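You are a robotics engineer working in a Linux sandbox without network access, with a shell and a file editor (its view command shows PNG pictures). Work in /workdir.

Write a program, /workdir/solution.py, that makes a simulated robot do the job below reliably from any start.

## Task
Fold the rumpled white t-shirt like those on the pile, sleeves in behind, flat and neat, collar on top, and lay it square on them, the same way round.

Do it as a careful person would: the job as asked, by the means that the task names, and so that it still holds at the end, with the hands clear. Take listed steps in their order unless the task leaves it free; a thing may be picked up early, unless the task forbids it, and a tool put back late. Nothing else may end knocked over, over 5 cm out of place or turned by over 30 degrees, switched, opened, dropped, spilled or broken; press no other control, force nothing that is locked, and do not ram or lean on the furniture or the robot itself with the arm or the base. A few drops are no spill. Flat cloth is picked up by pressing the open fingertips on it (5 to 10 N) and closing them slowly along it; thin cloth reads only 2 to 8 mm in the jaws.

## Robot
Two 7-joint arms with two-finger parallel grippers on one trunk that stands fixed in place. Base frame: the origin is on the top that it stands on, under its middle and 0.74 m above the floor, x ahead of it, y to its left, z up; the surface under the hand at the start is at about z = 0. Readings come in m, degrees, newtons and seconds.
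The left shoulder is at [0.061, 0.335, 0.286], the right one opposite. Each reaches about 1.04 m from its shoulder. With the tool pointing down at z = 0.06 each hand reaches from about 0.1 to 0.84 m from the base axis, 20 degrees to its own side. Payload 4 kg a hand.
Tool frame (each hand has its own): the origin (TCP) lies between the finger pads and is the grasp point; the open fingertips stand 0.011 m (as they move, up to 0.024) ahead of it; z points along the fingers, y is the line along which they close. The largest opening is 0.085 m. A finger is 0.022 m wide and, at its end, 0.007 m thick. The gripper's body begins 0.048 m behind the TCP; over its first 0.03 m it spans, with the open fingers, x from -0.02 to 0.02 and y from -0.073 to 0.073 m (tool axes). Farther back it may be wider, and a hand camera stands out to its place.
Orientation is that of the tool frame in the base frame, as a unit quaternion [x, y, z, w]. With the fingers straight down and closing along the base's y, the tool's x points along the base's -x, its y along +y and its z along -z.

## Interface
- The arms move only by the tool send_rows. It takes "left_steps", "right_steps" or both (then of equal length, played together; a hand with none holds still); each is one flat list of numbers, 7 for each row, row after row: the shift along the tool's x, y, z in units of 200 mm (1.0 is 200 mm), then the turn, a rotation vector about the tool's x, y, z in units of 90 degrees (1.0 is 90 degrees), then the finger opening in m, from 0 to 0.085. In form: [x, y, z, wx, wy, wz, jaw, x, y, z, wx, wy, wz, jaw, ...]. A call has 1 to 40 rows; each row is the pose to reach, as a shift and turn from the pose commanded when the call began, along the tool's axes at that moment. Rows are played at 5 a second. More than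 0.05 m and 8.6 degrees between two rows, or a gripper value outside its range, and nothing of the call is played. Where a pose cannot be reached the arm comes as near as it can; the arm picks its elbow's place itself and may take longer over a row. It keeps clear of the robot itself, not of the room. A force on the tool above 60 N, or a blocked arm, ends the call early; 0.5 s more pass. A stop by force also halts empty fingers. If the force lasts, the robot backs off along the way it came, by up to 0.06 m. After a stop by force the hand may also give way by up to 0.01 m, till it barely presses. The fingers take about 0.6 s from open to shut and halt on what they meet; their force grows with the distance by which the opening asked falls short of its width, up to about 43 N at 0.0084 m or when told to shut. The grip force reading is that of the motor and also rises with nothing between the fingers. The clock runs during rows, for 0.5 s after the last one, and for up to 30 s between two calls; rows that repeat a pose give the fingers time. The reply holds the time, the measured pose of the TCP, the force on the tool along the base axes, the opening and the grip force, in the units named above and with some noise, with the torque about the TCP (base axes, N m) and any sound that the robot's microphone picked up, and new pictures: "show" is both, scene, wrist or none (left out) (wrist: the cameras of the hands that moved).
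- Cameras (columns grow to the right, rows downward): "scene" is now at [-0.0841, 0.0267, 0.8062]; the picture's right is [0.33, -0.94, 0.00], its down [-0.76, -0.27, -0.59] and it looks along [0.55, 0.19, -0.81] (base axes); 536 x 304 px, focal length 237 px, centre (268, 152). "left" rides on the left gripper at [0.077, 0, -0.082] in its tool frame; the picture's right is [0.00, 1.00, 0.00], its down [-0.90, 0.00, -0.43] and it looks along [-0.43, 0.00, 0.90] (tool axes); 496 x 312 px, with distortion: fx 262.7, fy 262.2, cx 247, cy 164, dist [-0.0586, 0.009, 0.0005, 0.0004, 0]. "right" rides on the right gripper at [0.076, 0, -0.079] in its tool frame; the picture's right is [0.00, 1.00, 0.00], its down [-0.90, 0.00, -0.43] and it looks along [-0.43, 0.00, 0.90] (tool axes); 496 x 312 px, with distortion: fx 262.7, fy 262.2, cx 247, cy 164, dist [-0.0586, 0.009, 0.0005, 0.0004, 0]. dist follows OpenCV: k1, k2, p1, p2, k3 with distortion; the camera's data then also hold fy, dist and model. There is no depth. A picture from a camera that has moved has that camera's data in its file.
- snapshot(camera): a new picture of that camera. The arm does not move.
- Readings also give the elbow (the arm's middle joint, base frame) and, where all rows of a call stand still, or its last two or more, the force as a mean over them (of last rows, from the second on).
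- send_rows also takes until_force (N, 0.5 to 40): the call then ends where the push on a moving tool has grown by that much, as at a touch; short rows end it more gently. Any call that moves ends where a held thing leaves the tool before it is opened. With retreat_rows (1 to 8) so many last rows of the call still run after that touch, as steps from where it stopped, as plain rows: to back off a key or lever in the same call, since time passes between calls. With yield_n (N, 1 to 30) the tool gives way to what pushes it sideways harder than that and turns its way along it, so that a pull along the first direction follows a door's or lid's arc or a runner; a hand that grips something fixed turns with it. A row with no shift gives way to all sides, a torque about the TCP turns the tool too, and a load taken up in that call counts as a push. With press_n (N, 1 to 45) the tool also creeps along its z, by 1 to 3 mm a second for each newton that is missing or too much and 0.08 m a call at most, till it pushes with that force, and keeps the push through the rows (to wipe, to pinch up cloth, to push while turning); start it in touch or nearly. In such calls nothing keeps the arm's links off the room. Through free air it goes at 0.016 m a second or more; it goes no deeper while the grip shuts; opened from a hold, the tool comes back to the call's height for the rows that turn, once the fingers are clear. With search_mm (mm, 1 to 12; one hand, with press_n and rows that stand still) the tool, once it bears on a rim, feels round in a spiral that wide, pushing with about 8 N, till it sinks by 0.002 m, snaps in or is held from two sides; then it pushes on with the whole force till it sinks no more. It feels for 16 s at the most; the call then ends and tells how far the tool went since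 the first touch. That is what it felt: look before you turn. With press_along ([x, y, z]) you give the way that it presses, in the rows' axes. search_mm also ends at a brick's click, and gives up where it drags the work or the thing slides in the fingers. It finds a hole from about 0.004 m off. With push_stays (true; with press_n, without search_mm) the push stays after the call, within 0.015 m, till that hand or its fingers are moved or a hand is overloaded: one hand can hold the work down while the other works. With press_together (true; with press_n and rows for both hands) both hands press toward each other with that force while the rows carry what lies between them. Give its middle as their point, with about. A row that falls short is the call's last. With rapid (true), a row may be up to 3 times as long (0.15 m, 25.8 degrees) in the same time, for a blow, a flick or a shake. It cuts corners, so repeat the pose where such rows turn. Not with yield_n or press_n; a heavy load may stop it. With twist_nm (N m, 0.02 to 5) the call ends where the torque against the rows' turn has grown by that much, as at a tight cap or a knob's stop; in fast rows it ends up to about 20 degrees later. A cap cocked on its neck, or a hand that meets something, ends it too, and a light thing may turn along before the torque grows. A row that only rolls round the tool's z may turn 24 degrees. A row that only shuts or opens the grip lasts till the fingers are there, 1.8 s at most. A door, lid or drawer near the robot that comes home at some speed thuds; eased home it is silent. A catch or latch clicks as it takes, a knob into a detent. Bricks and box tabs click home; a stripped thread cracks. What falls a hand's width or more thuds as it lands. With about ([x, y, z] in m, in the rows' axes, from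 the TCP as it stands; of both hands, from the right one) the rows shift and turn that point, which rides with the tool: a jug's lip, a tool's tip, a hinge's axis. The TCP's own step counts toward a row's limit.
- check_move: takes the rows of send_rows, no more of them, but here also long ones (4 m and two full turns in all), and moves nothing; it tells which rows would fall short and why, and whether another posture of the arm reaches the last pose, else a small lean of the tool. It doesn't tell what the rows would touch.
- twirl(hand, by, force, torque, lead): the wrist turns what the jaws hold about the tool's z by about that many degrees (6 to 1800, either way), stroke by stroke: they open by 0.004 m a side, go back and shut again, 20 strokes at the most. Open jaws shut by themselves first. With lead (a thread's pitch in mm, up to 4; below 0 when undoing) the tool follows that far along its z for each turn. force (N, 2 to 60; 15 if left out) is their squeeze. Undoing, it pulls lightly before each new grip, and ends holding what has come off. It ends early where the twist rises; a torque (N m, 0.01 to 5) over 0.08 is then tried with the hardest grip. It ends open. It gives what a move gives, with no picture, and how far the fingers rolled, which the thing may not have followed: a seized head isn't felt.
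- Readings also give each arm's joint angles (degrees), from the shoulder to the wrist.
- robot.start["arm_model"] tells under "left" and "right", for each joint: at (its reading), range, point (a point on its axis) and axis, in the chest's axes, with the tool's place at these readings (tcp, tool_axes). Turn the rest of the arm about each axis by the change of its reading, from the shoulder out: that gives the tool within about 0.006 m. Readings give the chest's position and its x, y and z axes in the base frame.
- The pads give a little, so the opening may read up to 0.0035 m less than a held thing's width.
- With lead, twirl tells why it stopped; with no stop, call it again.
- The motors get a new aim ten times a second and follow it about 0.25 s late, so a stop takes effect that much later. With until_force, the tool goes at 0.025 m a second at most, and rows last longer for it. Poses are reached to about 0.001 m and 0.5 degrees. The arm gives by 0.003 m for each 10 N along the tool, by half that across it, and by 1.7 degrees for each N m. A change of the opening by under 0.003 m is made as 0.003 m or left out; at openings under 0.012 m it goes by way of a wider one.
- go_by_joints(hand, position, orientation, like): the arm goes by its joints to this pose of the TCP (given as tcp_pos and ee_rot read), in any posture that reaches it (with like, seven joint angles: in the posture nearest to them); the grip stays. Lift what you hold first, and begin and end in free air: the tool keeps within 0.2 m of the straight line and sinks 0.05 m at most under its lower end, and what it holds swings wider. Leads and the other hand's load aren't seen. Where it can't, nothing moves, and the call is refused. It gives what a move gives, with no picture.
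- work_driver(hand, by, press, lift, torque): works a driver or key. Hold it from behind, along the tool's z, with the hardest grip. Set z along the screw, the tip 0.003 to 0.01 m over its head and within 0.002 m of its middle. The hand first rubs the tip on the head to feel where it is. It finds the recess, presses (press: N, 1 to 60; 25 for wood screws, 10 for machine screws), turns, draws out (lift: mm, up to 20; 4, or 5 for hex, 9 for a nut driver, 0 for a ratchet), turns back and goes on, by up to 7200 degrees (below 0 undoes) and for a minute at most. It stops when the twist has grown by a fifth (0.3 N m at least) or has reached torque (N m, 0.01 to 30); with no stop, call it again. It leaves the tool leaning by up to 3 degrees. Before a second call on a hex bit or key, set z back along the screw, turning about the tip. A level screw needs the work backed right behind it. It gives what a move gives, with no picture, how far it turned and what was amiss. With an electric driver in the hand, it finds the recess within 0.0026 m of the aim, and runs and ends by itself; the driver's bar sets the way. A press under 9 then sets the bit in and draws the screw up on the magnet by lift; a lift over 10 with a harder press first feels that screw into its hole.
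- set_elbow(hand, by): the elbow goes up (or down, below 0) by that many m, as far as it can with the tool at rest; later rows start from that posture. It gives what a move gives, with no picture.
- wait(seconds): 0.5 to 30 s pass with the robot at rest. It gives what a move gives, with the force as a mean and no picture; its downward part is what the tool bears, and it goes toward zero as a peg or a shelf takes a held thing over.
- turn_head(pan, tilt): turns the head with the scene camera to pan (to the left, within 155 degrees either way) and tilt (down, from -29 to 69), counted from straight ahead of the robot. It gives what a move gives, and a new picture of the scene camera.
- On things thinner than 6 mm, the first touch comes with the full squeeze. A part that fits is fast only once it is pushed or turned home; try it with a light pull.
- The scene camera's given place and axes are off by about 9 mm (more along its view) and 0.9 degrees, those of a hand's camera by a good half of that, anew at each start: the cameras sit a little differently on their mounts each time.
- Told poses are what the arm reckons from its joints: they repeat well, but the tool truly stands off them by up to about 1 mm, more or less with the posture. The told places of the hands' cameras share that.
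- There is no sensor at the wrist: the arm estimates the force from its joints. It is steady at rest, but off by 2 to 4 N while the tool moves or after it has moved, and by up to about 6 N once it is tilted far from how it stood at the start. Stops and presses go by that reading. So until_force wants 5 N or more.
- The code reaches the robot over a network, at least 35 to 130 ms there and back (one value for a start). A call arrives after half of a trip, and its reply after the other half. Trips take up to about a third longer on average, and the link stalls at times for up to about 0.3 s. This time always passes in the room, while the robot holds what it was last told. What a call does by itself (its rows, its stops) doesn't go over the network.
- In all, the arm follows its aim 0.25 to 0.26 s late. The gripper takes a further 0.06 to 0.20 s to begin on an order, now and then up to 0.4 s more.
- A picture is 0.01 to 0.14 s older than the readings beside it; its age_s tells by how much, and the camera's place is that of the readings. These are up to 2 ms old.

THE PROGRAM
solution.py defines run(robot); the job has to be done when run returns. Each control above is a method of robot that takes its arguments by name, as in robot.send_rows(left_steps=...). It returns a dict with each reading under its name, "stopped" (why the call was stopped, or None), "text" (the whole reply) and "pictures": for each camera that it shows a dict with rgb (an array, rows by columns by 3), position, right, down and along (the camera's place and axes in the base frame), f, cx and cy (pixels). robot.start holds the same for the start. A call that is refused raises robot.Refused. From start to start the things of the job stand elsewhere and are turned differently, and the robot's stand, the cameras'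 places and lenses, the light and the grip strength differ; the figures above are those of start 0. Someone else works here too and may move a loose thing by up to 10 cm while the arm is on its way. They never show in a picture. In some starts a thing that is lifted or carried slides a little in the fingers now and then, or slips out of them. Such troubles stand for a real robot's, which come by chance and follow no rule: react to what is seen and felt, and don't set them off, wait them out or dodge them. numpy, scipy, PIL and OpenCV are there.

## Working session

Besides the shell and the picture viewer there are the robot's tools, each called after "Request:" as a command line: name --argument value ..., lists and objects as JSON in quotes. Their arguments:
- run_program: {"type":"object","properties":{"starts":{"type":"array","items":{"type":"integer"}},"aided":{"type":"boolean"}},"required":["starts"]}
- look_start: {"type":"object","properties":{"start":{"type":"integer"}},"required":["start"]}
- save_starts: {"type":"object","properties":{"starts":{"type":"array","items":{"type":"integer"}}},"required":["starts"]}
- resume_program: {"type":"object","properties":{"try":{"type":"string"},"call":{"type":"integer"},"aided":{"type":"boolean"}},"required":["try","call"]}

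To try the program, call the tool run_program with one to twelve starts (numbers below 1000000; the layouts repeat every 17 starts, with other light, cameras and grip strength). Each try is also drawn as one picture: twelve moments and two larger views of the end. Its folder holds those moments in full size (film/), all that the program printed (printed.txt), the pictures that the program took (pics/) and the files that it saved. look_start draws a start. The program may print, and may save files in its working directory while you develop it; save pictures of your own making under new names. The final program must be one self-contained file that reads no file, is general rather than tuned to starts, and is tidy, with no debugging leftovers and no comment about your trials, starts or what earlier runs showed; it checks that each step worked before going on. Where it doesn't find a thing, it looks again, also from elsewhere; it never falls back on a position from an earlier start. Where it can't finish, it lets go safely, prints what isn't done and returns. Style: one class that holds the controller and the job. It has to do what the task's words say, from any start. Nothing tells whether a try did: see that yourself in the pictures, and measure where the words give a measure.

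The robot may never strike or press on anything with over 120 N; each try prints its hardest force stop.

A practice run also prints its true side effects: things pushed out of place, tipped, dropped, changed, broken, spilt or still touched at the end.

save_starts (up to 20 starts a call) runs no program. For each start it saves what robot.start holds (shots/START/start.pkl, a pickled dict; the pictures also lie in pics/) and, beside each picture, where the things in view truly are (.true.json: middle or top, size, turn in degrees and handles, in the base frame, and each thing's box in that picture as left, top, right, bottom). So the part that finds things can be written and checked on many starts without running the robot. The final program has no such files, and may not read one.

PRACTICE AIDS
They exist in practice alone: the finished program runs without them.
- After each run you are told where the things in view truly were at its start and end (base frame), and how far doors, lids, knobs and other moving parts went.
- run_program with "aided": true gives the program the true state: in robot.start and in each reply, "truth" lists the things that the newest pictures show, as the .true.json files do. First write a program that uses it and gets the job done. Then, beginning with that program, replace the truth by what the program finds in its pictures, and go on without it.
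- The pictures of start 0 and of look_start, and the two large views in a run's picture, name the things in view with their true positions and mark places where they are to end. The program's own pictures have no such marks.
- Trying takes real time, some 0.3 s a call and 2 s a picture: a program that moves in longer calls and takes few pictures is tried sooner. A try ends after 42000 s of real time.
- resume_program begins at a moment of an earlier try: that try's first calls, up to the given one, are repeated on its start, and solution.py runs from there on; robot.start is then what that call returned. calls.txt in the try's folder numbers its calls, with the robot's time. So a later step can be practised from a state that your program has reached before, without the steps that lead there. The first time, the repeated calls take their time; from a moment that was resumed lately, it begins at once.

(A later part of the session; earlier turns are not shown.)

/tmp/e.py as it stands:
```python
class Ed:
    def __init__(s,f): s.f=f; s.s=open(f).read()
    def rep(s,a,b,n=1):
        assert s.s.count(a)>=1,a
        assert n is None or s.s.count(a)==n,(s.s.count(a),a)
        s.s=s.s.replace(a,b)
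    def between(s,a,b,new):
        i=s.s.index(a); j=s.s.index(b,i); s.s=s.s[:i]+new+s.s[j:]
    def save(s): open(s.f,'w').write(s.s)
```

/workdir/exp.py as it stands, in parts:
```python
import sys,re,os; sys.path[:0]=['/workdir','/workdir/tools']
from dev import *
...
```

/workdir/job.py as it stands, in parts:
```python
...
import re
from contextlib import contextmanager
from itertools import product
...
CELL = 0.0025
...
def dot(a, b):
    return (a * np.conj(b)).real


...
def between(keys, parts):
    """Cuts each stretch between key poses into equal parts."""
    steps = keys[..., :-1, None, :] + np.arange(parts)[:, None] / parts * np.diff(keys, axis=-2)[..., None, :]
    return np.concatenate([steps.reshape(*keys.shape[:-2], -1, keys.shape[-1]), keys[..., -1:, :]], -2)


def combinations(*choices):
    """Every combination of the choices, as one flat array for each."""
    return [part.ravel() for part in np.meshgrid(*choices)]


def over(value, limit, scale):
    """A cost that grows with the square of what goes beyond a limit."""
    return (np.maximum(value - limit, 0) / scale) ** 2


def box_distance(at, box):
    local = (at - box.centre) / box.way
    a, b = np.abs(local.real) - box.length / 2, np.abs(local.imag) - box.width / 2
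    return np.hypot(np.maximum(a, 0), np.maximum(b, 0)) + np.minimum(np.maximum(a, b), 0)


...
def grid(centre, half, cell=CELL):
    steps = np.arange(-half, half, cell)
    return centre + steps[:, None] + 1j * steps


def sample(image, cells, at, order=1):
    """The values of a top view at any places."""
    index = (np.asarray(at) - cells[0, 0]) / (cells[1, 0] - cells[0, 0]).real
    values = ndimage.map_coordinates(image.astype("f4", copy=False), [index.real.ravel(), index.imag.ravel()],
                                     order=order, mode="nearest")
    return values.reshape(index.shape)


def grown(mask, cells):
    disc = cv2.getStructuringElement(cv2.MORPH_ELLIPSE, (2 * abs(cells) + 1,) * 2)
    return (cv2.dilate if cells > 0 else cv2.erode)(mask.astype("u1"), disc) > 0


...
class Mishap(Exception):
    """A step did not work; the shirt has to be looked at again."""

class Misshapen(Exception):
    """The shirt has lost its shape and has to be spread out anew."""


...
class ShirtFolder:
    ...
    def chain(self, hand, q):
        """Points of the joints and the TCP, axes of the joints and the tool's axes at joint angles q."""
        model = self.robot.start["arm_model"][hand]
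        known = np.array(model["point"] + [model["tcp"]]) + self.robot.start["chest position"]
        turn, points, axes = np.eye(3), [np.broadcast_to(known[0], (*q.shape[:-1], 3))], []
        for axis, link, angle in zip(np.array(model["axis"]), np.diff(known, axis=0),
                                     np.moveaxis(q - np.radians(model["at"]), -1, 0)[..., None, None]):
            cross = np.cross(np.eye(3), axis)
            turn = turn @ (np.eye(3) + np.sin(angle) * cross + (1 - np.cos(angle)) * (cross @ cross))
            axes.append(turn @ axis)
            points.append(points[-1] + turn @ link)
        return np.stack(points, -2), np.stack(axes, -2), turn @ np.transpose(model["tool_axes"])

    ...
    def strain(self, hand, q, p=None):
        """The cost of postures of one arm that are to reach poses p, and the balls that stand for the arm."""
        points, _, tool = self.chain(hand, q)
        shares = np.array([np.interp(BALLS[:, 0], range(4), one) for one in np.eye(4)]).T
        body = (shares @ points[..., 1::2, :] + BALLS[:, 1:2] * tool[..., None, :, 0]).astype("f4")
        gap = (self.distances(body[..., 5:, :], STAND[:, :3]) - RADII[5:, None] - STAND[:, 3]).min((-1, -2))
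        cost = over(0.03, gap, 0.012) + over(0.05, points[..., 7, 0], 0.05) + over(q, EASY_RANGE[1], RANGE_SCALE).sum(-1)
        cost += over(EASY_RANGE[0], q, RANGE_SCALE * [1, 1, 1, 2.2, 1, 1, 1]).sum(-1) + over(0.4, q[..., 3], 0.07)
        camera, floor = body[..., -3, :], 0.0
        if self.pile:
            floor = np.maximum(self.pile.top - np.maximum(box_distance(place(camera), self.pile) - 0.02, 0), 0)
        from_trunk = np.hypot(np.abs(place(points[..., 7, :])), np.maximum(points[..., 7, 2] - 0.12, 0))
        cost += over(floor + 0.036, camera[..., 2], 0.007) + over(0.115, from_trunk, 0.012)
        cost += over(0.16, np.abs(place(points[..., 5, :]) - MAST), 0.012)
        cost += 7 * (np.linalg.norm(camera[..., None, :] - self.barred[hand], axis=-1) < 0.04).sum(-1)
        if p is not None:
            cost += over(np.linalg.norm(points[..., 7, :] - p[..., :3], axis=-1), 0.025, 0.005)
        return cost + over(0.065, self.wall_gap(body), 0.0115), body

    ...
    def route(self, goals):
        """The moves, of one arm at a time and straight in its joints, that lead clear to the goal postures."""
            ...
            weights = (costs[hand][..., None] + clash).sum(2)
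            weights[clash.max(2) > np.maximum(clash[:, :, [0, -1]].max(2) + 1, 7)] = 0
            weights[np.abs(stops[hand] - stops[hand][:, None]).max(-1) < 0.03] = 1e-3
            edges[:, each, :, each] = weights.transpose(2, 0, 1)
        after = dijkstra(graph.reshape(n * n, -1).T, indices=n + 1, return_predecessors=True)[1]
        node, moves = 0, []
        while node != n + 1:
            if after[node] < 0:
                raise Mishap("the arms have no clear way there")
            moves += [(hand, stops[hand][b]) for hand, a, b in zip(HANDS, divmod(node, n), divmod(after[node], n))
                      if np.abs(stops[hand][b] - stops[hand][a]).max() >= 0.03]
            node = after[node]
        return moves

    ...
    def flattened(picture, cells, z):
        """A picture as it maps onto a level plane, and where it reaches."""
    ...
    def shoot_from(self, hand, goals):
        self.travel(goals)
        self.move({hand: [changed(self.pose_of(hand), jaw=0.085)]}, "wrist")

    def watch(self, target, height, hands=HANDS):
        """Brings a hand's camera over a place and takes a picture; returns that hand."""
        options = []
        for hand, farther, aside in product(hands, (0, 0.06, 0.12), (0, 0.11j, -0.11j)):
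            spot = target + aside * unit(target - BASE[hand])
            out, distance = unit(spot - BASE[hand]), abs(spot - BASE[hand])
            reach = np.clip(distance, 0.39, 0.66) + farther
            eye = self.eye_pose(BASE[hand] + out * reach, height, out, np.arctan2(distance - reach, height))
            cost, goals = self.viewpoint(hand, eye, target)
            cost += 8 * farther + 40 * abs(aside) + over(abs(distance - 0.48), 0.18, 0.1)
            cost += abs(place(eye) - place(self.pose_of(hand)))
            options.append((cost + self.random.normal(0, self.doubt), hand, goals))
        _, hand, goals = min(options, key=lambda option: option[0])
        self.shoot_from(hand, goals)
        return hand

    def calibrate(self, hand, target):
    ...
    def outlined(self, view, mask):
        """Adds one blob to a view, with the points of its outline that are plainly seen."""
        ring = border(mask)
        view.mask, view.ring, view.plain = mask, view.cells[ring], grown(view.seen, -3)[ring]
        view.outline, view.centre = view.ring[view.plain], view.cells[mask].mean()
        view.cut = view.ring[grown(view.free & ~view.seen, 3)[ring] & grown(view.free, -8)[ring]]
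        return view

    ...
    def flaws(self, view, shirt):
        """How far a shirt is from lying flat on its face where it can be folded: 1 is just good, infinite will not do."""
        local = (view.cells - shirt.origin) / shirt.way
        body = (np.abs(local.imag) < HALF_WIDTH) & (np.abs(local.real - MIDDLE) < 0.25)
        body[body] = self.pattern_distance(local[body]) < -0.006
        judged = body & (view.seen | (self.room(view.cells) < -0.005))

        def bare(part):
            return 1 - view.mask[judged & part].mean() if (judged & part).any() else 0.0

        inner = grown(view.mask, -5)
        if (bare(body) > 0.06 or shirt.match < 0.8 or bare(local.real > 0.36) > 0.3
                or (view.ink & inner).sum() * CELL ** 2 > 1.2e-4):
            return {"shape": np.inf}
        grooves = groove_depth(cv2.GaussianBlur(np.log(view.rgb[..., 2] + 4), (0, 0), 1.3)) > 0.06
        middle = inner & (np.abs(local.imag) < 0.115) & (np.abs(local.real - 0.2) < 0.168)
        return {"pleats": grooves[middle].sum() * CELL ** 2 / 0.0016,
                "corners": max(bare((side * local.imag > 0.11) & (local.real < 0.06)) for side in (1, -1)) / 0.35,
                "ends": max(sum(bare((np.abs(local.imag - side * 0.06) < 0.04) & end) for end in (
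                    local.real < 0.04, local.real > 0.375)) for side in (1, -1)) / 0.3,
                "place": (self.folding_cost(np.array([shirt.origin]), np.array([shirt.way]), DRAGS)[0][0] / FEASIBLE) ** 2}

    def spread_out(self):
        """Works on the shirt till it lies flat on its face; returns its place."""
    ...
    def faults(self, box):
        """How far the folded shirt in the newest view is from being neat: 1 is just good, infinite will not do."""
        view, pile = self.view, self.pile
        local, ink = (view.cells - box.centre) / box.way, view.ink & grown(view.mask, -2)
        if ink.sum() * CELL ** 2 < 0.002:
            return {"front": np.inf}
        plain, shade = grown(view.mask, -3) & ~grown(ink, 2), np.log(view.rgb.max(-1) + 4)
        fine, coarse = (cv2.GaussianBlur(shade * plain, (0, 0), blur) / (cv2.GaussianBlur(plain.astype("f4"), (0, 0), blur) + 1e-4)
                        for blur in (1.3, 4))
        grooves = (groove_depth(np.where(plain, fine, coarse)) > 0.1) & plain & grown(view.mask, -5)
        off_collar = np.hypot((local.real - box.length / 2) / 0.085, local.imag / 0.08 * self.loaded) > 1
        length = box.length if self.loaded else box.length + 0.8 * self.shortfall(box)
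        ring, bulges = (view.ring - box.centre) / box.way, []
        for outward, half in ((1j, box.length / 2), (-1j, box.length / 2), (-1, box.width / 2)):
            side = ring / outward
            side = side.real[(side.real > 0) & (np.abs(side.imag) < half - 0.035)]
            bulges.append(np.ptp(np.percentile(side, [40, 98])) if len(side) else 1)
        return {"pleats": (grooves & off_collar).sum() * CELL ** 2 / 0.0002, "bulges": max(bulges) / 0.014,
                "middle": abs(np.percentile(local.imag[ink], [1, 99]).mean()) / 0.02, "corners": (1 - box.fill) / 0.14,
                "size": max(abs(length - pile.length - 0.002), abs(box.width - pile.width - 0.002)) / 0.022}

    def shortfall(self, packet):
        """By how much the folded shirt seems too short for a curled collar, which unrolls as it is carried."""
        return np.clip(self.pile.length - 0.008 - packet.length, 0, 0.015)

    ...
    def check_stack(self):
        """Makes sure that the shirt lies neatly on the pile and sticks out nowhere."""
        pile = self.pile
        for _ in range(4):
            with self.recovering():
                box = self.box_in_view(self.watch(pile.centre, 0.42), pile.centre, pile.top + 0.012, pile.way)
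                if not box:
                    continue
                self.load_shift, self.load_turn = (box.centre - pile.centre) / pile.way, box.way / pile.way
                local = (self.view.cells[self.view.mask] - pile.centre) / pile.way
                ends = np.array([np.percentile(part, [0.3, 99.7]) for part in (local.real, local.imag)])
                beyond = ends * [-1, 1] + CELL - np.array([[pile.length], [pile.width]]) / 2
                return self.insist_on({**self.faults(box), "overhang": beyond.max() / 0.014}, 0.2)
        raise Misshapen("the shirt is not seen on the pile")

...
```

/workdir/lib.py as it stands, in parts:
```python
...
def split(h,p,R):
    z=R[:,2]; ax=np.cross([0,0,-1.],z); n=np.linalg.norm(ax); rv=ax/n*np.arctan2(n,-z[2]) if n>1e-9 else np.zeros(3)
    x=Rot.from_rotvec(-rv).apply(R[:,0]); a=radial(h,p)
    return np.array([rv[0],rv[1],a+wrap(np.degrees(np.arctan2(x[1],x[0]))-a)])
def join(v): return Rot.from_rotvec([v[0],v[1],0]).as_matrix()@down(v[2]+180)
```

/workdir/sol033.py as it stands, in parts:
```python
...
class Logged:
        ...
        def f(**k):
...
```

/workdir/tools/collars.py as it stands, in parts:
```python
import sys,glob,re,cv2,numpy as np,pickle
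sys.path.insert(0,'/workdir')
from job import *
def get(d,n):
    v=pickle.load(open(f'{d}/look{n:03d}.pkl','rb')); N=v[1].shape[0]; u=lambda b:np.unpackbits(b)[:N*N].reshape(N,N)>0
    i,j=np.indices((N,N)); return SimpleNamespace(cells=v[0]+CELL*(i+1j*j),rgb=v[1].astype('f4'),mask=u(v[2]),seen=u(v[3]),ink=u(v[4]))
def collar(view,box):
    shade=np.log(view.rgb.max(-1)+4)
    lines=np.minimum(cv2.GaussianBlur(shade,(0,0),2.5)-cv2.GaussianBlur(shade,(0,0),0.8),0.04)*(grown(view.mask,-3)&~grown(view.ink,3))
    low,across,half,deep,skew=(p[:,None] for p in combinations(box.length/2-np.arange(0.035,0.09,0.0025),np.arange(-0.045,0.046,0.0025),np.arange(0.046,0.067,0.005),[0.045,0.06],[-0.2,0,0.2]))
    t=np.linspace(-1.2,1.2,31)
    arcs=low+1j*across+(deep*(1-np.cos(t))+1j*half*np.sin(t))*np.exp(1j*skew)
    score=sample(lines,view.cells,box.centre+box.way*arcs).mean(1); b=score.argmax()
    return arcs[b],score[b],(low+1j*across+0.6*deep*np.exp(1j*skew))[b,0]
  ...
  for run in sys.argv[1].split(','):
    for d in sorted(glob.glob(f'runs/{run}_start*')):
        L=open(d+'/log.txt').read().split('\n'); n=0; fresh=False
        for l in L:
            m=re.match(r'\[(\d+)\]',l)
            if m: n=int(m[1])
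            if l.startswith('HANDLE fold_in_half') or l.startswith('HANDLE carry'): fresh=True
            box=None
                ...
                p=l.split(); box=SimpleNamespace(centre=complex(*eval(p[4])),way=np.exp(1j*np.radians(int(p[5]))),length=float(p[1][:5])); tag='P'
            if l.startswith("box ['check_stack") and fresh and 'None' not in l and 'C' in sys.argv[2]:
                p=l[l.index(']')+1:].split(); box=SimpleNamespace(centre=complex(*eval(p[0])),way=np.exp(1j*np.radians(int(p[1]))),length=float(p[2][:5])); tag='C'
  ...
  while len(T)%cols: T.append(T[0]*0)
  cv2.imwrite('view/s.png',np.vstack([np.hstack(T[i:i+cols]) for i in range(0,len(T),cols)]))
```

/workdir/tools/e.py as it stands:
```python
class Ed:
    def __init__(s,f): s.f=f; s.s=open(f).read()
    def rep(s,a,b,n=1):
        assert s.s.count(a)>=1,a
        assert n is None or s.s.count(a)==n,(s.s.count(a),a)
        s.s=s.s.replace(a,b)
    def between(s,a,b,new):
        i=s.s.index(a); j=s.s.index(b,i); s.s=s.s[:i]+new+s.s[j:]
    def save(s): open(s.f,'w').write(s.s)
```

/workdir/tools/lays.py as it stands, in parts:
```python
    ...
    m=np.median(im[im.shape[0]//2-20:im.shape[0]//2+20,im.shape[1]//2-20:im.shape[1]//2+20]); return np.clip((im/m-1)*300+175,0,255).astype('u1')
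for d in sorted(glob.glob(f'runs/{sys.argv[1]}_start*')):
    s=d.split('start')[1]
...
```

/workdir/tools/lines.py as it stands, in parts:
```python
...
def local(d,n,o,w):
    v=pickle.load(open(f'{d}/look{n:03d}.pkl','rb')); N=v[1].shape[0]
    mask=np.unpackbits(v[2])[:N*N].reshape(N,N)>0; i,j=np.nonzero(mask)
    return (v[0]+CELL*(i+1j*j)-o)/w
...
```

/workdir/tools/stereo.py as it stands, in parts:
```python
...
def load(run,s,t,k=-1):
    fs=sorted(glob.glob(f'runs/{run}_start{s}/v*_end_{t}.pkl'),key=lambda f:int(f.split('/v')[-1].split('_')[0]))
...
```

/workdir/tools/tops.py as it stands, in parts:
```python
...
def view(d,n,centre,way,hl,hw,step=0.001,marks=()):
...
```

```bash
cd /workdir && cat > tools/pilecollar.py <<'EOF'
import sys,glob,re,cv2,json,numpy as np
sys.path.insert(0,'/workdir'); sys.path.insert(0,'/workdir/tools')
from job import *
from collars import collar
T=[]
for d in sorted(glob.glob(f'runs/{sys.argv[1]}_start*')):
    n=0
    for l in open(d+'/log.txt'):
        m=re.match(r'\[(\d+)\]',l)
        if m: n=int(m[1])
        if l.startswith("pilebox ['pile_in_view', 'survey']") and 'None' not in l:
            p=l[l.index(']')+1:].split(); box=SimpleNamespace(centre=complex(*eval(p[0])),way=np.exp(1j*np.radians(int(p[1]))),length=float(p[2][:5]),width=float(p[2][6:])); z=float(p[4])
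            fs=glob.glob(f'{d}/pics/{n:03d}_*.png')
            if not fs: print('none',d,n); continue
            J=json.load(open(fs[0][:-3]+'json')); J['rgb']=cv2.imread(fs[0])[...,::-1].copy()
            for k in('position','right','down','along'): J[k]=np.array(J[k])
            best=None
            cells=grid(box.centre,0.35); rgb,_=ShirtFolder.flattened(J,cells,z)
            mask=box_distance(cells,box)<0; lg=np.log(rgb+4); t=lg-np.median(lg[mask],0); ink=(np.ptp(cv2.GaussianBlur(t,(0,0),0.7),axis=-1)>0.2)&mask
            v=SimpleNamespace(cells=cells,rgb=rgb,mask=mask,ink=ink)
            for w in (1,-1):
                b=SimpleNamespace(**vars(box)); b.way=box.way*w
                if dot(cells[ink&grown(mask,-6)].mean()-b.centre,b.way)<0: break
            arc,sc,mid=collar(v,b); step=0.0015
            a=np.arange(-0.125,0.125,step); c=np.arange(-0.11,0.11,step); loc=-a[:,None]-1j*c[None,:]; at=(b.centre+b.way*loc-cells[0,0])/CELL
            im=cv2.remap(rgb,at.imag.astype('f4'),at.real.astype('f4'),cv2.INTER_CUBIC)[...,::-1]; im=np.clip((im/np.median(im[60:100,50:100])-1)*300+175,0,255).astype('u1')
            for q in arc[::3]: im[np.abs(loc-q)<0.0015]=(255,0,0)
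            cv2.putText(im,f'{mid.imag*1e3:.0f} s{sc*1e3:.0f} d{(b.length/2-arc.real.min())*1e3:.0f}',(2,162),0,0.42,(255,0,0),1); T.append(im)
cv2.imwrite('view/s.png',np.hstack(T))
EOF
python3 tools/pilecollar.py 033
```

```text
none runs/033_start510 43
none runs/033_start511 46
none runs/033_start513 45
none runs/033_start514 43
none runs/033_start516 45
none runs/033_start517 44
none runs/033_start518 42
none runs/033_start522 44
none runs/033_start523 46
none runs/033_start526 42
```

View /workdir/view/s.png

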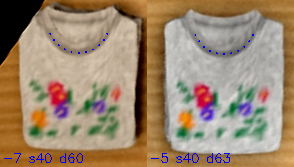

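```bash
cd /workdir && cat > /tmp/ed2.py <<'EOF'
import sys; sys.path.insert(0,'tools')
from e import Ed
e=Ed('job.py')
e.rep('''        def bare(part):
            return 1 - view.mask[judged & part].mean() if (judged & part).any() else 0.0
''','''        def bare(part, known=judged):
            return 1 - view.mask[known & part].mean() if (known & part).any() else 0.0
''')
e.rep('''                    local.real < 0.04, local.real > 0.375)) for side in (1, -1)) / 0.3,
''','''                    local.real < 0.04, local.real > 0.375)) for side in (1, -1)) / 0.3,
                "sleeves": max(bare((np.abs(local.imag - side * 0.172) < 0.006) & (np.abs(local.real - 0.31) < 0.05),
                                    view.seen) for side in (1, -1)) / 0.62,
''')
e.between('''        return {"pleats": (grooves & off_collar)''','''    def shortfall(''','''        collar = self.collar(box, shade, plain)
        return {"pleats": (grooves & off_collar).sum() * CELL ** 2 / (0.00008 if self.loaded else 0.0002),
                "bulges": max(bulges) / 0.014, "corners": (1 - box.fill) / 0.14,
                "middle": max(abs(np.percentile(local.imag[ink], [1, 99]).mean()), 0.9 * abs(collar.imag)) / 0.02,
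                "collar": (box.length / 2 - collar.real - 0.03) / 0.022,
                "size": max(abs(length - pile.length - 0.002), abs(box.width - pile.width - 0.002)) / 0.024}

    def collar(self, box, shade, plain):
        """The middle of the neck's opening on a folded shirt, found from the dark arc of its seam."""
        dark = np.minimum(cv2.GaussianBlur(shade, (0, 0), 2.5) - cv2.GaussianBlur(shade, (0, 0), 0.8), 0.04) * plain
        low, across, half, deep, skew = (part[:, None] for part in combinations(
            box.length / 2 - np.arange(0.035, 0.1, CELL), np.arange(-0.045, 0.046, CELL),
            np.arange(0.046, 0.067, 0.005), [0.045, 0.06], np.exp([-0.2j, 0, 0.2j])))
        angles = np.linspace(-1.2, 1.2, 31)
        arcs = low + 1j * across + (deep * (1 - np.cos(angles)) + 1j * half * np.sin(angles)) * skew
        best = sample(dark, self.view.cells, box.centre + box.way * arcs).mean(1).argmax()
        return (low + 1j * across + 0.03 * skew)[best, 0]

''')
e.rep('"overhang": beyond.max() / 0.014}','"overhang": beyond.max() / 0.016}')
e.rep('''        _, hand, goals = min(options, key=lambda option: option[0])
        self.shoot_from(hand, goals)
        return hand
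''','''        options.sort(key=lambda option: option[0])
        _, hand, goals = next((option for option in options[:8] if self.route(option[2]) is not None), options[0])
        self.shoot_from(hand, goals)
        return hand
''')
e.rep('over(0.115, from_trunk, 0.012)','over(0.125, from_trunk, 0.008)')
e.save()
EOF
python3 /tmp/ed2.py; grep -n "self.route(" job.py dev.py tools/mock.py; grep -a -B3 -A3 "no clear way" runs/033_start*/log.txt | cut -c1-220 | head -70
```

```text
job.py:419:        for hand, q in self.route(goals):
job.py:777:        _, hand, goals = next((option for option in options[:8] if self.route(option[2]) is not None), options[0])
runs/033_start516/log.txt-     l [0.219, 0.044, 0.466] F[0.0, -0.4, -0.8] w0.0304 g0.0 q[59, -4, -2, 82, 0, 93, 0]
runs/033_start516/log.txt-[85] t=268.2 real=5 1 move<shoot_from<watch<look
runs/033_start516/log.txt-     l [0.219, 0.044, 0.467] F[-0.2, -0.5, -0.9] w0.0848 g0.0 q[59, -4, -2, 82, 0, 93, 1]
runs/033_start516/log.txt:trying again: the arms have no clear way there
runs/033_start516/log.txt-[86] t=269.9 real=6 2 move<let_go<recovering<spread_out
runs/033_start516/log.txt-     l [0.219, 0.044, 0.467] F[-0.3, -0.6, -0.9] w0.0848 g0.1 q[59, -4, -2, 82, 0, 93, 1]
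runs/033_start516/log.txt-[87] t=271.0 real=4 2 move<let_go<recovering<spread_out
--
runs/033_start516/log.txt-     r [0.22, 0.124, 0.47] F[1.3, -0.4, 1.0] w0.0853 g0.0 q[69, 20, -2, 52, 0, 100, 0]
runs/033_start516/log.txt-[97] t=290.3 real=3 1 move<shoot_from<watch<look
runs/033_start516/log.txt-     r [0.22, 0.123, 0.469] F[1.5, -0.3, 1.0] w0.0853 g0.1 q[69, 20, -2, 52, 0, 100, 0]
runs/033_start516/log.txt:trying again: the arms have no clear way there
runs/033_start516/log.txt-[98] t=292.0 real=4 2 move<let_go<recovering<spread_out
runs/033_start516/log.txt-     l [0.419, 0.297, 0.3] F[-0.8, 0.1, -1.5] w0.0848 g0.0 q[8, 8, 3, 99, 0, 73, 1]
runs/033_start516/log.txt-[99] t=293.0 real=3 2 move<let_go<recovering<spread_out
--
runs/033_start516/log.txt-     r [0.223, 0.121, 0.469] F[-0.7, 1.0, 1.3] w0.0853 g0.0 q[69, 20, -1, 53, 0, 100, 0]
runs/033_start516/log.txt-[107] t=307.3 real=4 1 move<shoot_from<watch<look
runs/033_start516/log.txt-     r [0.222, 0.121, 0.469] F[-0.7, 0.9, 1.3] w0.0853 g0.2 q[69, 20, -1, 53, 0, 100, 0]
runs/033_start516/log.txt:trying again: the arms have no clear way there
runs/033_start516/log.txt-[108] t=309.0 real=5 2 move<let_go<recovering<spread_out
runs/033_start516/log.txt-     l [0.356, 0.536, 0.3] F[0.3, -0.9, -0.1] w0.0848 g0.0 q[-31, 8, 4, 99, -1, 73, 1]
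runs/033_start516/log.txt-[109] t=310.0 real=4 2 move<let_go<recovering<spread_out
--
runs/033_start517/log.txt-     l [0.308, 0.115, 0.466] F[2.2, 0.5, 1.3] w0.0301 g0.1 q[38, -4, -2, 82, 0, 92, 1]
runs/033_start517/log.txt-[136] t=455.6 real=4 1 move<shoot_from<watch<look
runs/033_start517/log.txt-     l [0.308, 0.115, 0.466] F[2.3, 0.8, 1.1] w0.0853 g0.1 q[38, -4, -2, 82, 0, 92, 1]
runs/033_start517/log.txt:trying again: the arms have no clear way there
runs/033_start517/log.txt-[137] t=457.3 real=3 2 move<let_go<recovering<spread_out
runs/033_start517/log.txt-     l [0.308, 0.115, 0.466] F[2.5, 0.6, 1.2] w0.0853 g0.1 q[38, -4, -2, 82, 0, 92, 1]
runs/033_start517/log.txt-[138] t=458.5 real=2 2 move<let_go<recovering<spread_out
--
runs/033_start517/log.txt-     l [0.308, 0.115, 0.466] F[2.2, 0.6, 1.4] w0.0853 g0.0 q[38, -4, -2, 82, 0, 92, 1]
runs/033_start517/log.txt-[140] t=460.7 real=3 1 move<shoot_from<watch<look
runs/033_start517/log.txt-     l [0.308, 0.115, 0.466] F[2.2, 0.8, 1.3] w0.0853 g0.1 q[38, -4, -2, 82, 0, 92, 1]
runs/033_start517/log.txt:trying again: the arms have no clear way there
runs/033_start517/log.txt-[141] t=462.4 real=3 2 move<let_go<recovering<spread_out
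runs/033_start517/log.txt-     l [0.308, 0.115, 0.466] F[2.3, 0.8, 1.3] w0.0853 g0.1 q[38, -4, -2, 82, 0, 92, 1]
runs/033_start517/log.txt-[142] t=463.4 real=2 2 move<let_go<recovering<spread_out
--
runs/033_start517/log.txt-     l [0.308, 0.115, 0.466] F[2.4, 0.8, 1.0] w0.0853 g0.1 q[38, -4, -2, 82, 0, 92, 1]
runs/033_start517/log.txt-[144] t=465.6 real=3 1 move<shoot_from<watch<look
runs/033_start517/log.txt-     l [0.308, 0.115, 0.466] F[2.3, 0.9, 1.1] w0.0853 g0.1 q[38, -4, -2, 82, 0, 92, 1]
runs/033_start517/log.txt:trying again: the arms have no clear way there
runs/033_start517/log.txt-[145] t=467.2 real=3 2 move<let_go<recovering<spread_out
runs/033_start517/log.txt-     l [0.308, 0.115, 0.466] F[2.2, 0.7, 1.2] w0.0853 g0.1 q[38, -4, -2, 82, 0, 92, 1]
runs/033_start517/log.txt-[146] t=468.3 real=2 2 move<let_go<recovering<spread_out
--
runs/033_start523/log.txt-     r [0.4, 0.132, 0.462] F[0.4, -0.3, 0.9] w0.03 g0.1 q[54, 30, 1, 38, -1, 99, 0]
runs/033_start523/log.txt-[78] t=240.0 real=4 1 move<shoot_from<watch<look
runs/033_start523/log.txt-     r [0.4, 0.132, 0.462] F[0.5, 0.3, 1.0] w0.0853 g0.0 q[54, 30, 1, 38, -1, 99, 0]
runs/033_start523/log.txt:trying again: the arms have no clear way there
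runs/033_start523/log.txt-[79] t=242.6 real=5 2 move<let_go<recovering<spread_out
runs/033_start523/log.txt-     l [0.544, 0.459, 0.3] F[-0.3, 0.2, 0.5] w0.0508 g0.1 q[-14, 27, 1, 73, 0, 80, 0]
runs/033_start523/log.txt-[80] t=243.5 real=2 2 move<let_go<recovering<spread_out
runs/033_start523/log.txt-     r [0.4, 0.132, 0.462] F[0.5, 0.3, 1.0] w0.0853 g0.1 q[54, 30, 1, 38, -1, 99, 0]
runs/033_start523/log.txt-[81] t=244.8 real=3 1 move<shoot_from<watch<look
runs/033_start523/log.txt-     r [0.4, 0.132, 0.462] F[0.5, 0.3, 1.1] w0.0853 g0.0 q[54, 30, 1, 38, -1, 99, 0]
runs/033_start523/log.txt:trying again: the arms have no clear way there
runs/033_start523/log.txt-[82] t=246.3 real=3 2 move<let_go<recovering<spread_out
runs/033_start523/log.txt-     l [0.544, 0.459, 0.3] F[-0.1, 0.0, 0.4] w0.0508 g0.0 q[-14, 27, 1, 73, 0, 80, 0]
runs/033_start523/log.txt-[83] t=247.3 real=2 2 move<let_go<recovering<spread_out
runs/033_start523/log.txt-     r [0.4, 0.132, 0.462] F[0.5, 0.2, 1.0] w0.0853 g0.0 q[54, 30, 1, 38, -1, 99, 0]
runs/033_start523/log.txt-[84] t=248.6 real=3 1 move<shoot_from<watch<look
runs/033_start523/log.txt-     r [0.4, 0.132, 0.462] F[0.5, 0.3, 1.0] w0.0853 g0.0 q[54, 30, 1, 38, -1, 99, 0]
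runs/033_start523/log.txt:trying again: the arms have no clear way there
runs/033_start523/log.txt-[85] t=250.2 real=4 2 move<let_go<recovering<spread_out
runs/033_start523/log.txt-     l [0.544, 0.459, 0.3] F[-0.2, 0.0, 0.4] w0.0508 g0.0 q[-14, 27, 1, 73, 0, 80, 0]
runs/033_start523/log.txt-[86] t=251.1 real=2 2 move<let_go<recovering<spread_out
--
```

```bash
cd /workdir && cat > /tmp/ed3.py <<'EOF'
import sys; sys.path.insert(0,'tools')
from e import Ed
e=Ed('job.py')
e.rep('''        options.sort(key=lambda option: option[0])
        _, hand, goals = next((option for option in options[:8] if self.route(option[2]) is not None), options[0])
        self.shoot_from(hand, goals)
        return hand
''','''        for _, hand, goals in sorted(options, key=lambda option: option[0])[:9]:
            with suppress(NoWay):
                self.shoot_from(hand, goals)
                return hand
        raise Mishap("no camera can be brought there")
''')
e.rep('raise Mishap("the arms have no clear way there")','raise NoWay("the arms have no clear way there")')
e.rep('from contextlib import contextmanager','from contextlib import contextmanager, suppress')
e.rep('''class Misshapen(Exception):''','''class NoWay(Mishap):
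    """The arms cannot get to their postures from where they are."""


class Misshapen(Exception):''')
e.save()
EOF
python3 /tmp/ed3.py; sed -n 150,260p dev.py; cat tools/mockall.sh; cat tools/build.py
```

```text
        return r or s.dry
    def audit(s,Q):
        n=max(len(q) for q in Q.values()); Q={h:Q[h] if h in Q else np.tile(s.joints(h),(n,1)) for h in HANDS}
        (a,A),(b,B)=(s.strain(h,Q[h]) for h in HANDS); c=s.clash(A[:,None],B[:,None])[:,0,0]
        if max(a.max(),b.max(),c.max())>1.5:
            print(f'   audit {callers(3)}: left {a.max():.1f}@{a.argmax()} right {b.max():.1f}@{b.argmax()} clash {c.max():.1f}@{c.argmax()} of {len(a)}')
        s.costs.append(max(a.max(),b.max(),c.max()))
    def route(s,goals):
        moves=super().route(goals); keep=s.now; s.now=dict(keep)
        for h,q in moves:
            s.audit({h:np.linspace(s.joints(h),q,25)}); s.now[h+'_joint angles']=np.degrees(q)
        s.now=keep; return moves
    def move(s,ways,show=None,step=0.044):
        rows=s.rows_through(ways,0.044); s.audit({h:s.follow(h,s.joints(h),r) for h,r in rows.items()})
        if s.dry and not s.mock and 'push_pile' not in callers():
            ways={h:[changed(p,z=max(p[2],0.1)) for p in w] for h,w in ways.items()}
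        super().move(ways,show,step)
    def handle(s,ch,*a,**k):
        who=callers(1)[0].replace('spread_out','lay_face_down'); s.chosen=ch
        print('HANDLE',who,f'cost {ch.cost:.1f} total {ch.total:.1f}',{str(h):[c2(place(w[1])),int(np.degrees(abs(place(w[1][4:])))),c2(place(w[-3])),int(np.degrees(w[-1][3]-w[0][3])),int(np.degrees(abs(place(w[-3][4:]))))] for h,w in zip(ch.hands,ch.poses)})
        if who=='fold_in_half': print('DRAG',ch.drag)
        if who in('draw_out','open_up'): s.keep(who,draw(s,s.view,pts=place(ch.poses[:,1]),txt=f'{who} c{ch.cost:.1f}'))
        super().handle(ch,*a,**k); s.faked=(who,ch)
        if not s.dry: return
        ends=place(ch.poses[:,-3]); go=unit(np.mean(ends-place(ch.poses[:,-4])))
        ink=lambda l:(np.abs(l-0.27)<0.05)
        if who=='draw_out':
            g=ends[0]+0.03*go; s.fake=lambda at:((lambda l:(l.real>0)&(l.real<0.48)&(np.abs(l.imag)<np.minimum(np.minimum(l.real,0.48-l.real)*0.9+0.015,0.07)))((at-(g-0.48*go))/go),at.real>9)
        elif who=='open_up':
            A,B=(0.29+0.22j,0.02-0.135j) if s.shape=='D' else (0.30+0.21j,0.30-0.21j)
            s.flips=getattr(s,'flips',-1)+1
            if s.flips%2: A,B=np.conj(A),np.conj(B)
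            n=1j*unit(A-B); n=n if (n.real<0)==(s.shape=='D') else -n; off=dot(A-MIDDLE,n)+0.01
            w=go/n; o=ends.mean()-w*(A+B)/2
            s.fake=lambda at:(s.creased_distance((at-o)/w,n,off)<0,ink((at-o)/w-(0.03 if s.shape=='D' else -0.04))&(s.face>0))
        elif who=='lay_face_down':
            sh=any(p.name=='shoulders' and abs(p.held.mean()-place(ch.poses[:,1]).mean())<0.02 for p in s.pairs)
            w=go if sh else -go; o=ends.mean()-w*(0.389-BITE+LAG if sh else BITE-LAG); s.lim={1:1,-1:1}; s.span=[-1,1]; s.o,s.w=o,w
            s.fake=lambda at:((lambda l:(s.pattern_distance(l)<0)&(l.imag<s.lim[1])&(-l.imag<s.lim[-1])&(l.real>s.span[0])&(l.real<s.span[1]))((at-o)/w),at.real>9)
        elif who in('fold_sides','fold_in_half'):
            d=go/s.w
            if abs(d.imag)>0.7: s.lim[-int(np.sign(d.imag))]=0.093
            else: s.span=[-1,0.215]; s.o=s.o+(ch.drag-LAG)*s.w; o=s.o; s.fake=lambda at:((lambda l:(l.real>0)&(l.real<0.215)&(np.abs(l.imag)<0.092))((at-o)/s.w),at.real>9)
        elif who=='carry':
            c,w,level=s.carry_args; b=SimpleNamespace(centre=c[ch.index],way=w[ch.index],length=0.22,width=0.185)
            s.fake=lambda at:(box_distance(at,b)<0,at.real>9)
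def main(robot,cls=Dev,**kw):
    sys.stdout=open('log.txt','w',buffering=1); print(kw)
    d=cls(robot); d.__dict__.update(kw)
    try: d.run(); print('END')
    except TimeoutError: print('BUDGET')
    except Exception: print(traceback.format_exc())
    return d
#!/bin/bash
cd /workdir; export OMP_NUM_THREADS=1 OPENBLAS_NUM_THREADS=1
python3 -u tools/mock.py ${3:-7,4,1,2,3,5,6,0,8} "$1" "${2:-dict()}" > view/mockA.txt 2>&1 &
python3 -u tools/mock.py ${4:-10,16,11,12,13,14,15,9} "$1" "${2:-dict()}" > view/mockB.txt 2>&1; wait
cat view/mockA.txt view/mockB.txt | grep -v audit | sed "s/[(',]//g; s/)/,/g" | cut -c1-220 | uniq -c | sed 's/^ *1 //'
"""Writes a one-file solution.py: job.py plus the logging subclass of dev.py."""
import sys
job=open('/workdir/job.py').read(); job=job[:job.rindex('def run(robot):')]
n=job.count('\n')
dev=open('/workdir/dev.py').read().replace('from job import *\n','').replace('import job\n','')
dev=dev.replace("f.f_code.co_filename.endswith('job.py')",f"f.f_code.co_filename==callers.__code__.co_filename and f.f_code.co_firstlineno<={n}")
open('/workdir/solution.py','w').write(job+dev+f"\ndef run(robot):\n    main(robot,{sys.argv[1]})\n")
```

```bash
cd /workdir && time bash tools/mockall.sh "[('D',1)]" "dict(fault=0)" 7,4,8,6,0 10,16,5,12,3
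```

```text
costs [_out 0.5, n_up 5.6, _out 0.5, n_up 5.6, _out 0.7, n_up 11.9, down 6.1, ides 4.5, ides 0.0, half 6.5, PUSH 0.1, PUSH 0.0, arry 3.8, PUSH 4.8, PUSH 1.6,]
== 7 D 1 cpu 76 sim 589 active 111 carries 11 max 19.1
costs [_out 1.8, n_up 10.9, _out 2.4, n_up 10.9, down 7.5, down 3.8, down 6.8, ides 2.8, ides 3.6, half 2.0, PUSH 0.0, PUSH 0.0, arry 2.3, PUSH 1.6, PUSH 1.8,]
== 4 D 1 cpu 73 sim 440 active 116 carries 11 max 8.8
costs [_out 0.4, n_up 1.6, down 4.4, down 10.1, down 6.7, ides 2.0, ides 4.6, half 0.6, arry 1.7,]
== 8 D 1 cpu 64 sim 362 active 91 carries 9 max 10.5
costs [_out 0.5, n_up 8.4, down 9.6, ides 1.3, ides 1.6, half 5.2, PUSH 0.0, PUSH 0.0, arry 2.9, PUSH 1.7, PUSH 1.6,]
== 6 D 1 cpu 55 sim 390 active 65 carries 7 max 9.9
costs [_out 0.3, n_up 4.3, down 7.9, down 5.1, ides 0.4, ides 0.2, half 2.8, PUSH 0.0, PUSH 0.0, arry 1.5, PUSH 1.6, PUSH 1.7,]
== 0 D 1 cpu 68 sim 382 active 81 carries 8 max 7.3
costs [_out 1.8, n_up 6.7, _out 1.8, n_up 6.7, down 8.1, down 5.2, ides 3.1, ides 7.7, half 1.0, arry 2.6,]
== 10 D 1 cpu 67 sim 352 active 104 carries 10 max 7.3
costs [_out 0.5, n_up 12.1, n_up 12.1, n_up 12.1, _out 1.1, n_up 6.1, down 7.5, ides 1.9, ides 3.9, half 0.6, arry 1.7,]
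== 16 D 1 cpu 65 sim 303 active 78 carries 11 max 8.2
      3    trying again: the arms cannot do that there
costs [_out 0.3, n_up 0.5, down 7.6, down 4.6, ides 0.0, ides 5.4, half 5.0, arry 8.1,]
== 5 D 1 cpu 56 sim 278 active 79 carries 8 max 10.6
costs [_out 0.2, n_up 0.1, down 8.3, down 5.8, down 6.2, ides 2.8, ides 5.0, half 0.8, arry 2.6,]
== 12 D 1 cpu 63 sim 326 active 93 carries 9 max 8.8
costs [_out 0.1, n_up 0.1, down 0.6, down 1.7, ides 0.0, ides 0.0, half 1.6, PUSH 6.5, arry 1.9, PUSH 1.6,]
== 3 D 1 cpu 68 sim 350 active 75 carries 8 max 2.7
real	5m37.221s
user	9m35.377s
sys	1m13.012s
```

```bash
cd /workdir && cat > tools/faults.py <<'EOF'
import sys,glob,re,cv2,numpy as np,pickle,time
sys.path.insert(0,'/workdir'); sys.path.insert(0,'/workdir/tools')
from job import *
from collars import get
j=ShirtFolder.__new__(ShirtFolder); j.pile=SimpleNamespace(length=0.219,width=0.185)
for run in sys.argv[1].split(','):
    for d in sorted(glob.glob(f'runs/{run}_start*')):
        n=0; fresh=False
        for l in open(d+'/log.txt'):
            m=re.match(r'\[(\d+)\]',l)
            if m: n=int(m[1])
            if l.startswith('HANDLE fold_in_half') or l.startswith('HANDLE carry'): fresh=True
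            box=None
            if l.startswith('packet') and fresh:
                p=l.split(); box=SimpleNamespace(centre=complex(*eval(p[4])),way=np.exp(1j*np.radians(int(p[5]))),length=float(p[1][:5]),width=float(p[1][6:]),fill=float(p[3])); tag='P'
            if l.startswith("box ['check_stack") and fresh and 'None' not in l:
                p=l[l.index(']')+1:].split(); box=SimpleNamespace(centre=complex(*eval(p[0])),way=np.exp(1j*np.radians(int(p[1]))),length=float(p[2][:5]),width=float(p[2][6:]),fill=float(p[6])); tag='C'
            if box:
                fresh=False; v=get(d,n); v.free=v.seen; j.view=j.outlined(v,v.mask); j.loaded=tag=='C'; t=time.time(); f=j.faults(box)
                print(d[-3:],n,tag,' '.join(f'{k[:4]}{x:.2f}' for k,x in f.items()),'<<<' if max(f.values())>1 else '')
EOF
python3 tools/faults.py 033
```

```text
510 145 P plea0.00 bulg0.28 corn0.36 midd0.56 coll-0.45 size0.38 
510 174 C plea0.23 bulg0.63 corn0.71 midd0.45 coll0.00 size0.17 
511 123 P plea0.00 bulg0.37 corn0.50 midd0.72 coll1.28 size0.17 <<<
511 155 C plea0.39 bulg0.39 corn0.71 midd0.61 coll1.28 size0.25 <<<
513 155 P plea0.56 bulg0.26 corn0.50 midd0.41 coll0.14 size0.63 
513 185 C plea0.00 bulg0.22 corn0.57 midd0.45 coll0.34 size0.33 
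514 119 P plea0.00 bulg0.37 corn0.50 midd0.41 coll0.25 size0.58 
514 128 C plea0.00 bulg0.22 corn0.43 midd0.25 coll0.03 size1.12 <<<
514 383 P plea0.00 bulg0.18 corn0.43 midd0.34 coll0.34 size0.43 
514 392 C plea0.00 bulg0.16 corn0.79 midd0.16 coll0.37 size0.50 
515 109 P plea0.34 bulg0.32 corn0.57 midd0.83 coll0.03 size0.48 
515 118 C plea0.55 bulg0.72 corn0.86 midd0.94 coll-0.43 size0.42 
515 226 P plea0.03 bulg0.17 corn0.29 midd0.74 coll0.03 size0.67 
515 235 C plea1.02 bulg0.48 corn0.71 midd0.79 coll-0.11 size0.38 <<<
516 209 P plea0.06 bulg0.15 corn0.50 midd0.53 coll0.14 size0.25 
516 242 C plea0.00 bulg0.17 corn0.50 midd0.63 coll0.14 size0.08 
518 124 P plea0.53 bulg0.43 corn0.50 midd1.08 coll0.25 size0.45 <<<
518 133 C plea8.52 bulg0.85 corn0.71 midd0.79 coll0.11 size0.42 <<<
518 238 P plea0.00 bulg0.22 corn0.57 midd0.60 coll-0.09 size0.38 
518 247 C plea0.00 bulg0.45 corn0.71 midd0.74 coll-0.09 size0.25 
520 167 P plea0.00 bulg0.19 corn0.29 midd0.61 coll-0.09 size0.67 
520 176 C plea0.78 bulg0.24 corn0.71 midd0.61 coll-0.31 size0.29 
522 137 P plea0.22 bulg0.27 corn0.50 midd0.35 coll0.03 size0.42 
522 160 P plea0.19 bulg0.30 corn0.57 midd0.36 coll0.03 size0.42 
522 171 P plea0.00 bulg0.21 corn0.43 midd0.63 coll-0.31 size0.48 
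522 181 C plea0.00 bulg0.31 corn0.64 midd0.74 coll0.14 size0.29 
523 210 P plea0.06 bulg1.03 corn1.14 midd0.56 coll-0.68 size0.44 <<<
523 364 P plea0.00 bulg0.53 corn0.79 midd1.19 coll0.03 size0.46 <<<
523 394 C plea3.36 bulg0.88 corn0.79 midd0.61 coll0.25 size0.54 <<<
523 515 P plea0.06 bulg0.31 corn0.43 midd1.24 coll-0.57 size0.45 <<<
523 544 C plea2.27 bulg0.23 corn0.57 midd0.38 coll0.14 size0.25 <<<
526 223 P plea0.19 bulg1.37 corn0.86 midd0.61 coll0.25 size0.71 <<<
526 360 P plea0.09 bulg0.39 corn0.79 midd0.98 coll0.23 size0.51 
526 369 C plea2.11 bulg0.56 corn0.86 midd0.85 coll-0.11 size0.67 <<<
```

```bash
cd /workdir && cp job.py old_job10.py && python3 tools/build.py "real_budget=17500" && python3 -c "import ast;ast.parse(open('solution.py').read())" && cp solution.py sol034.py
```

```text
(no output)
```

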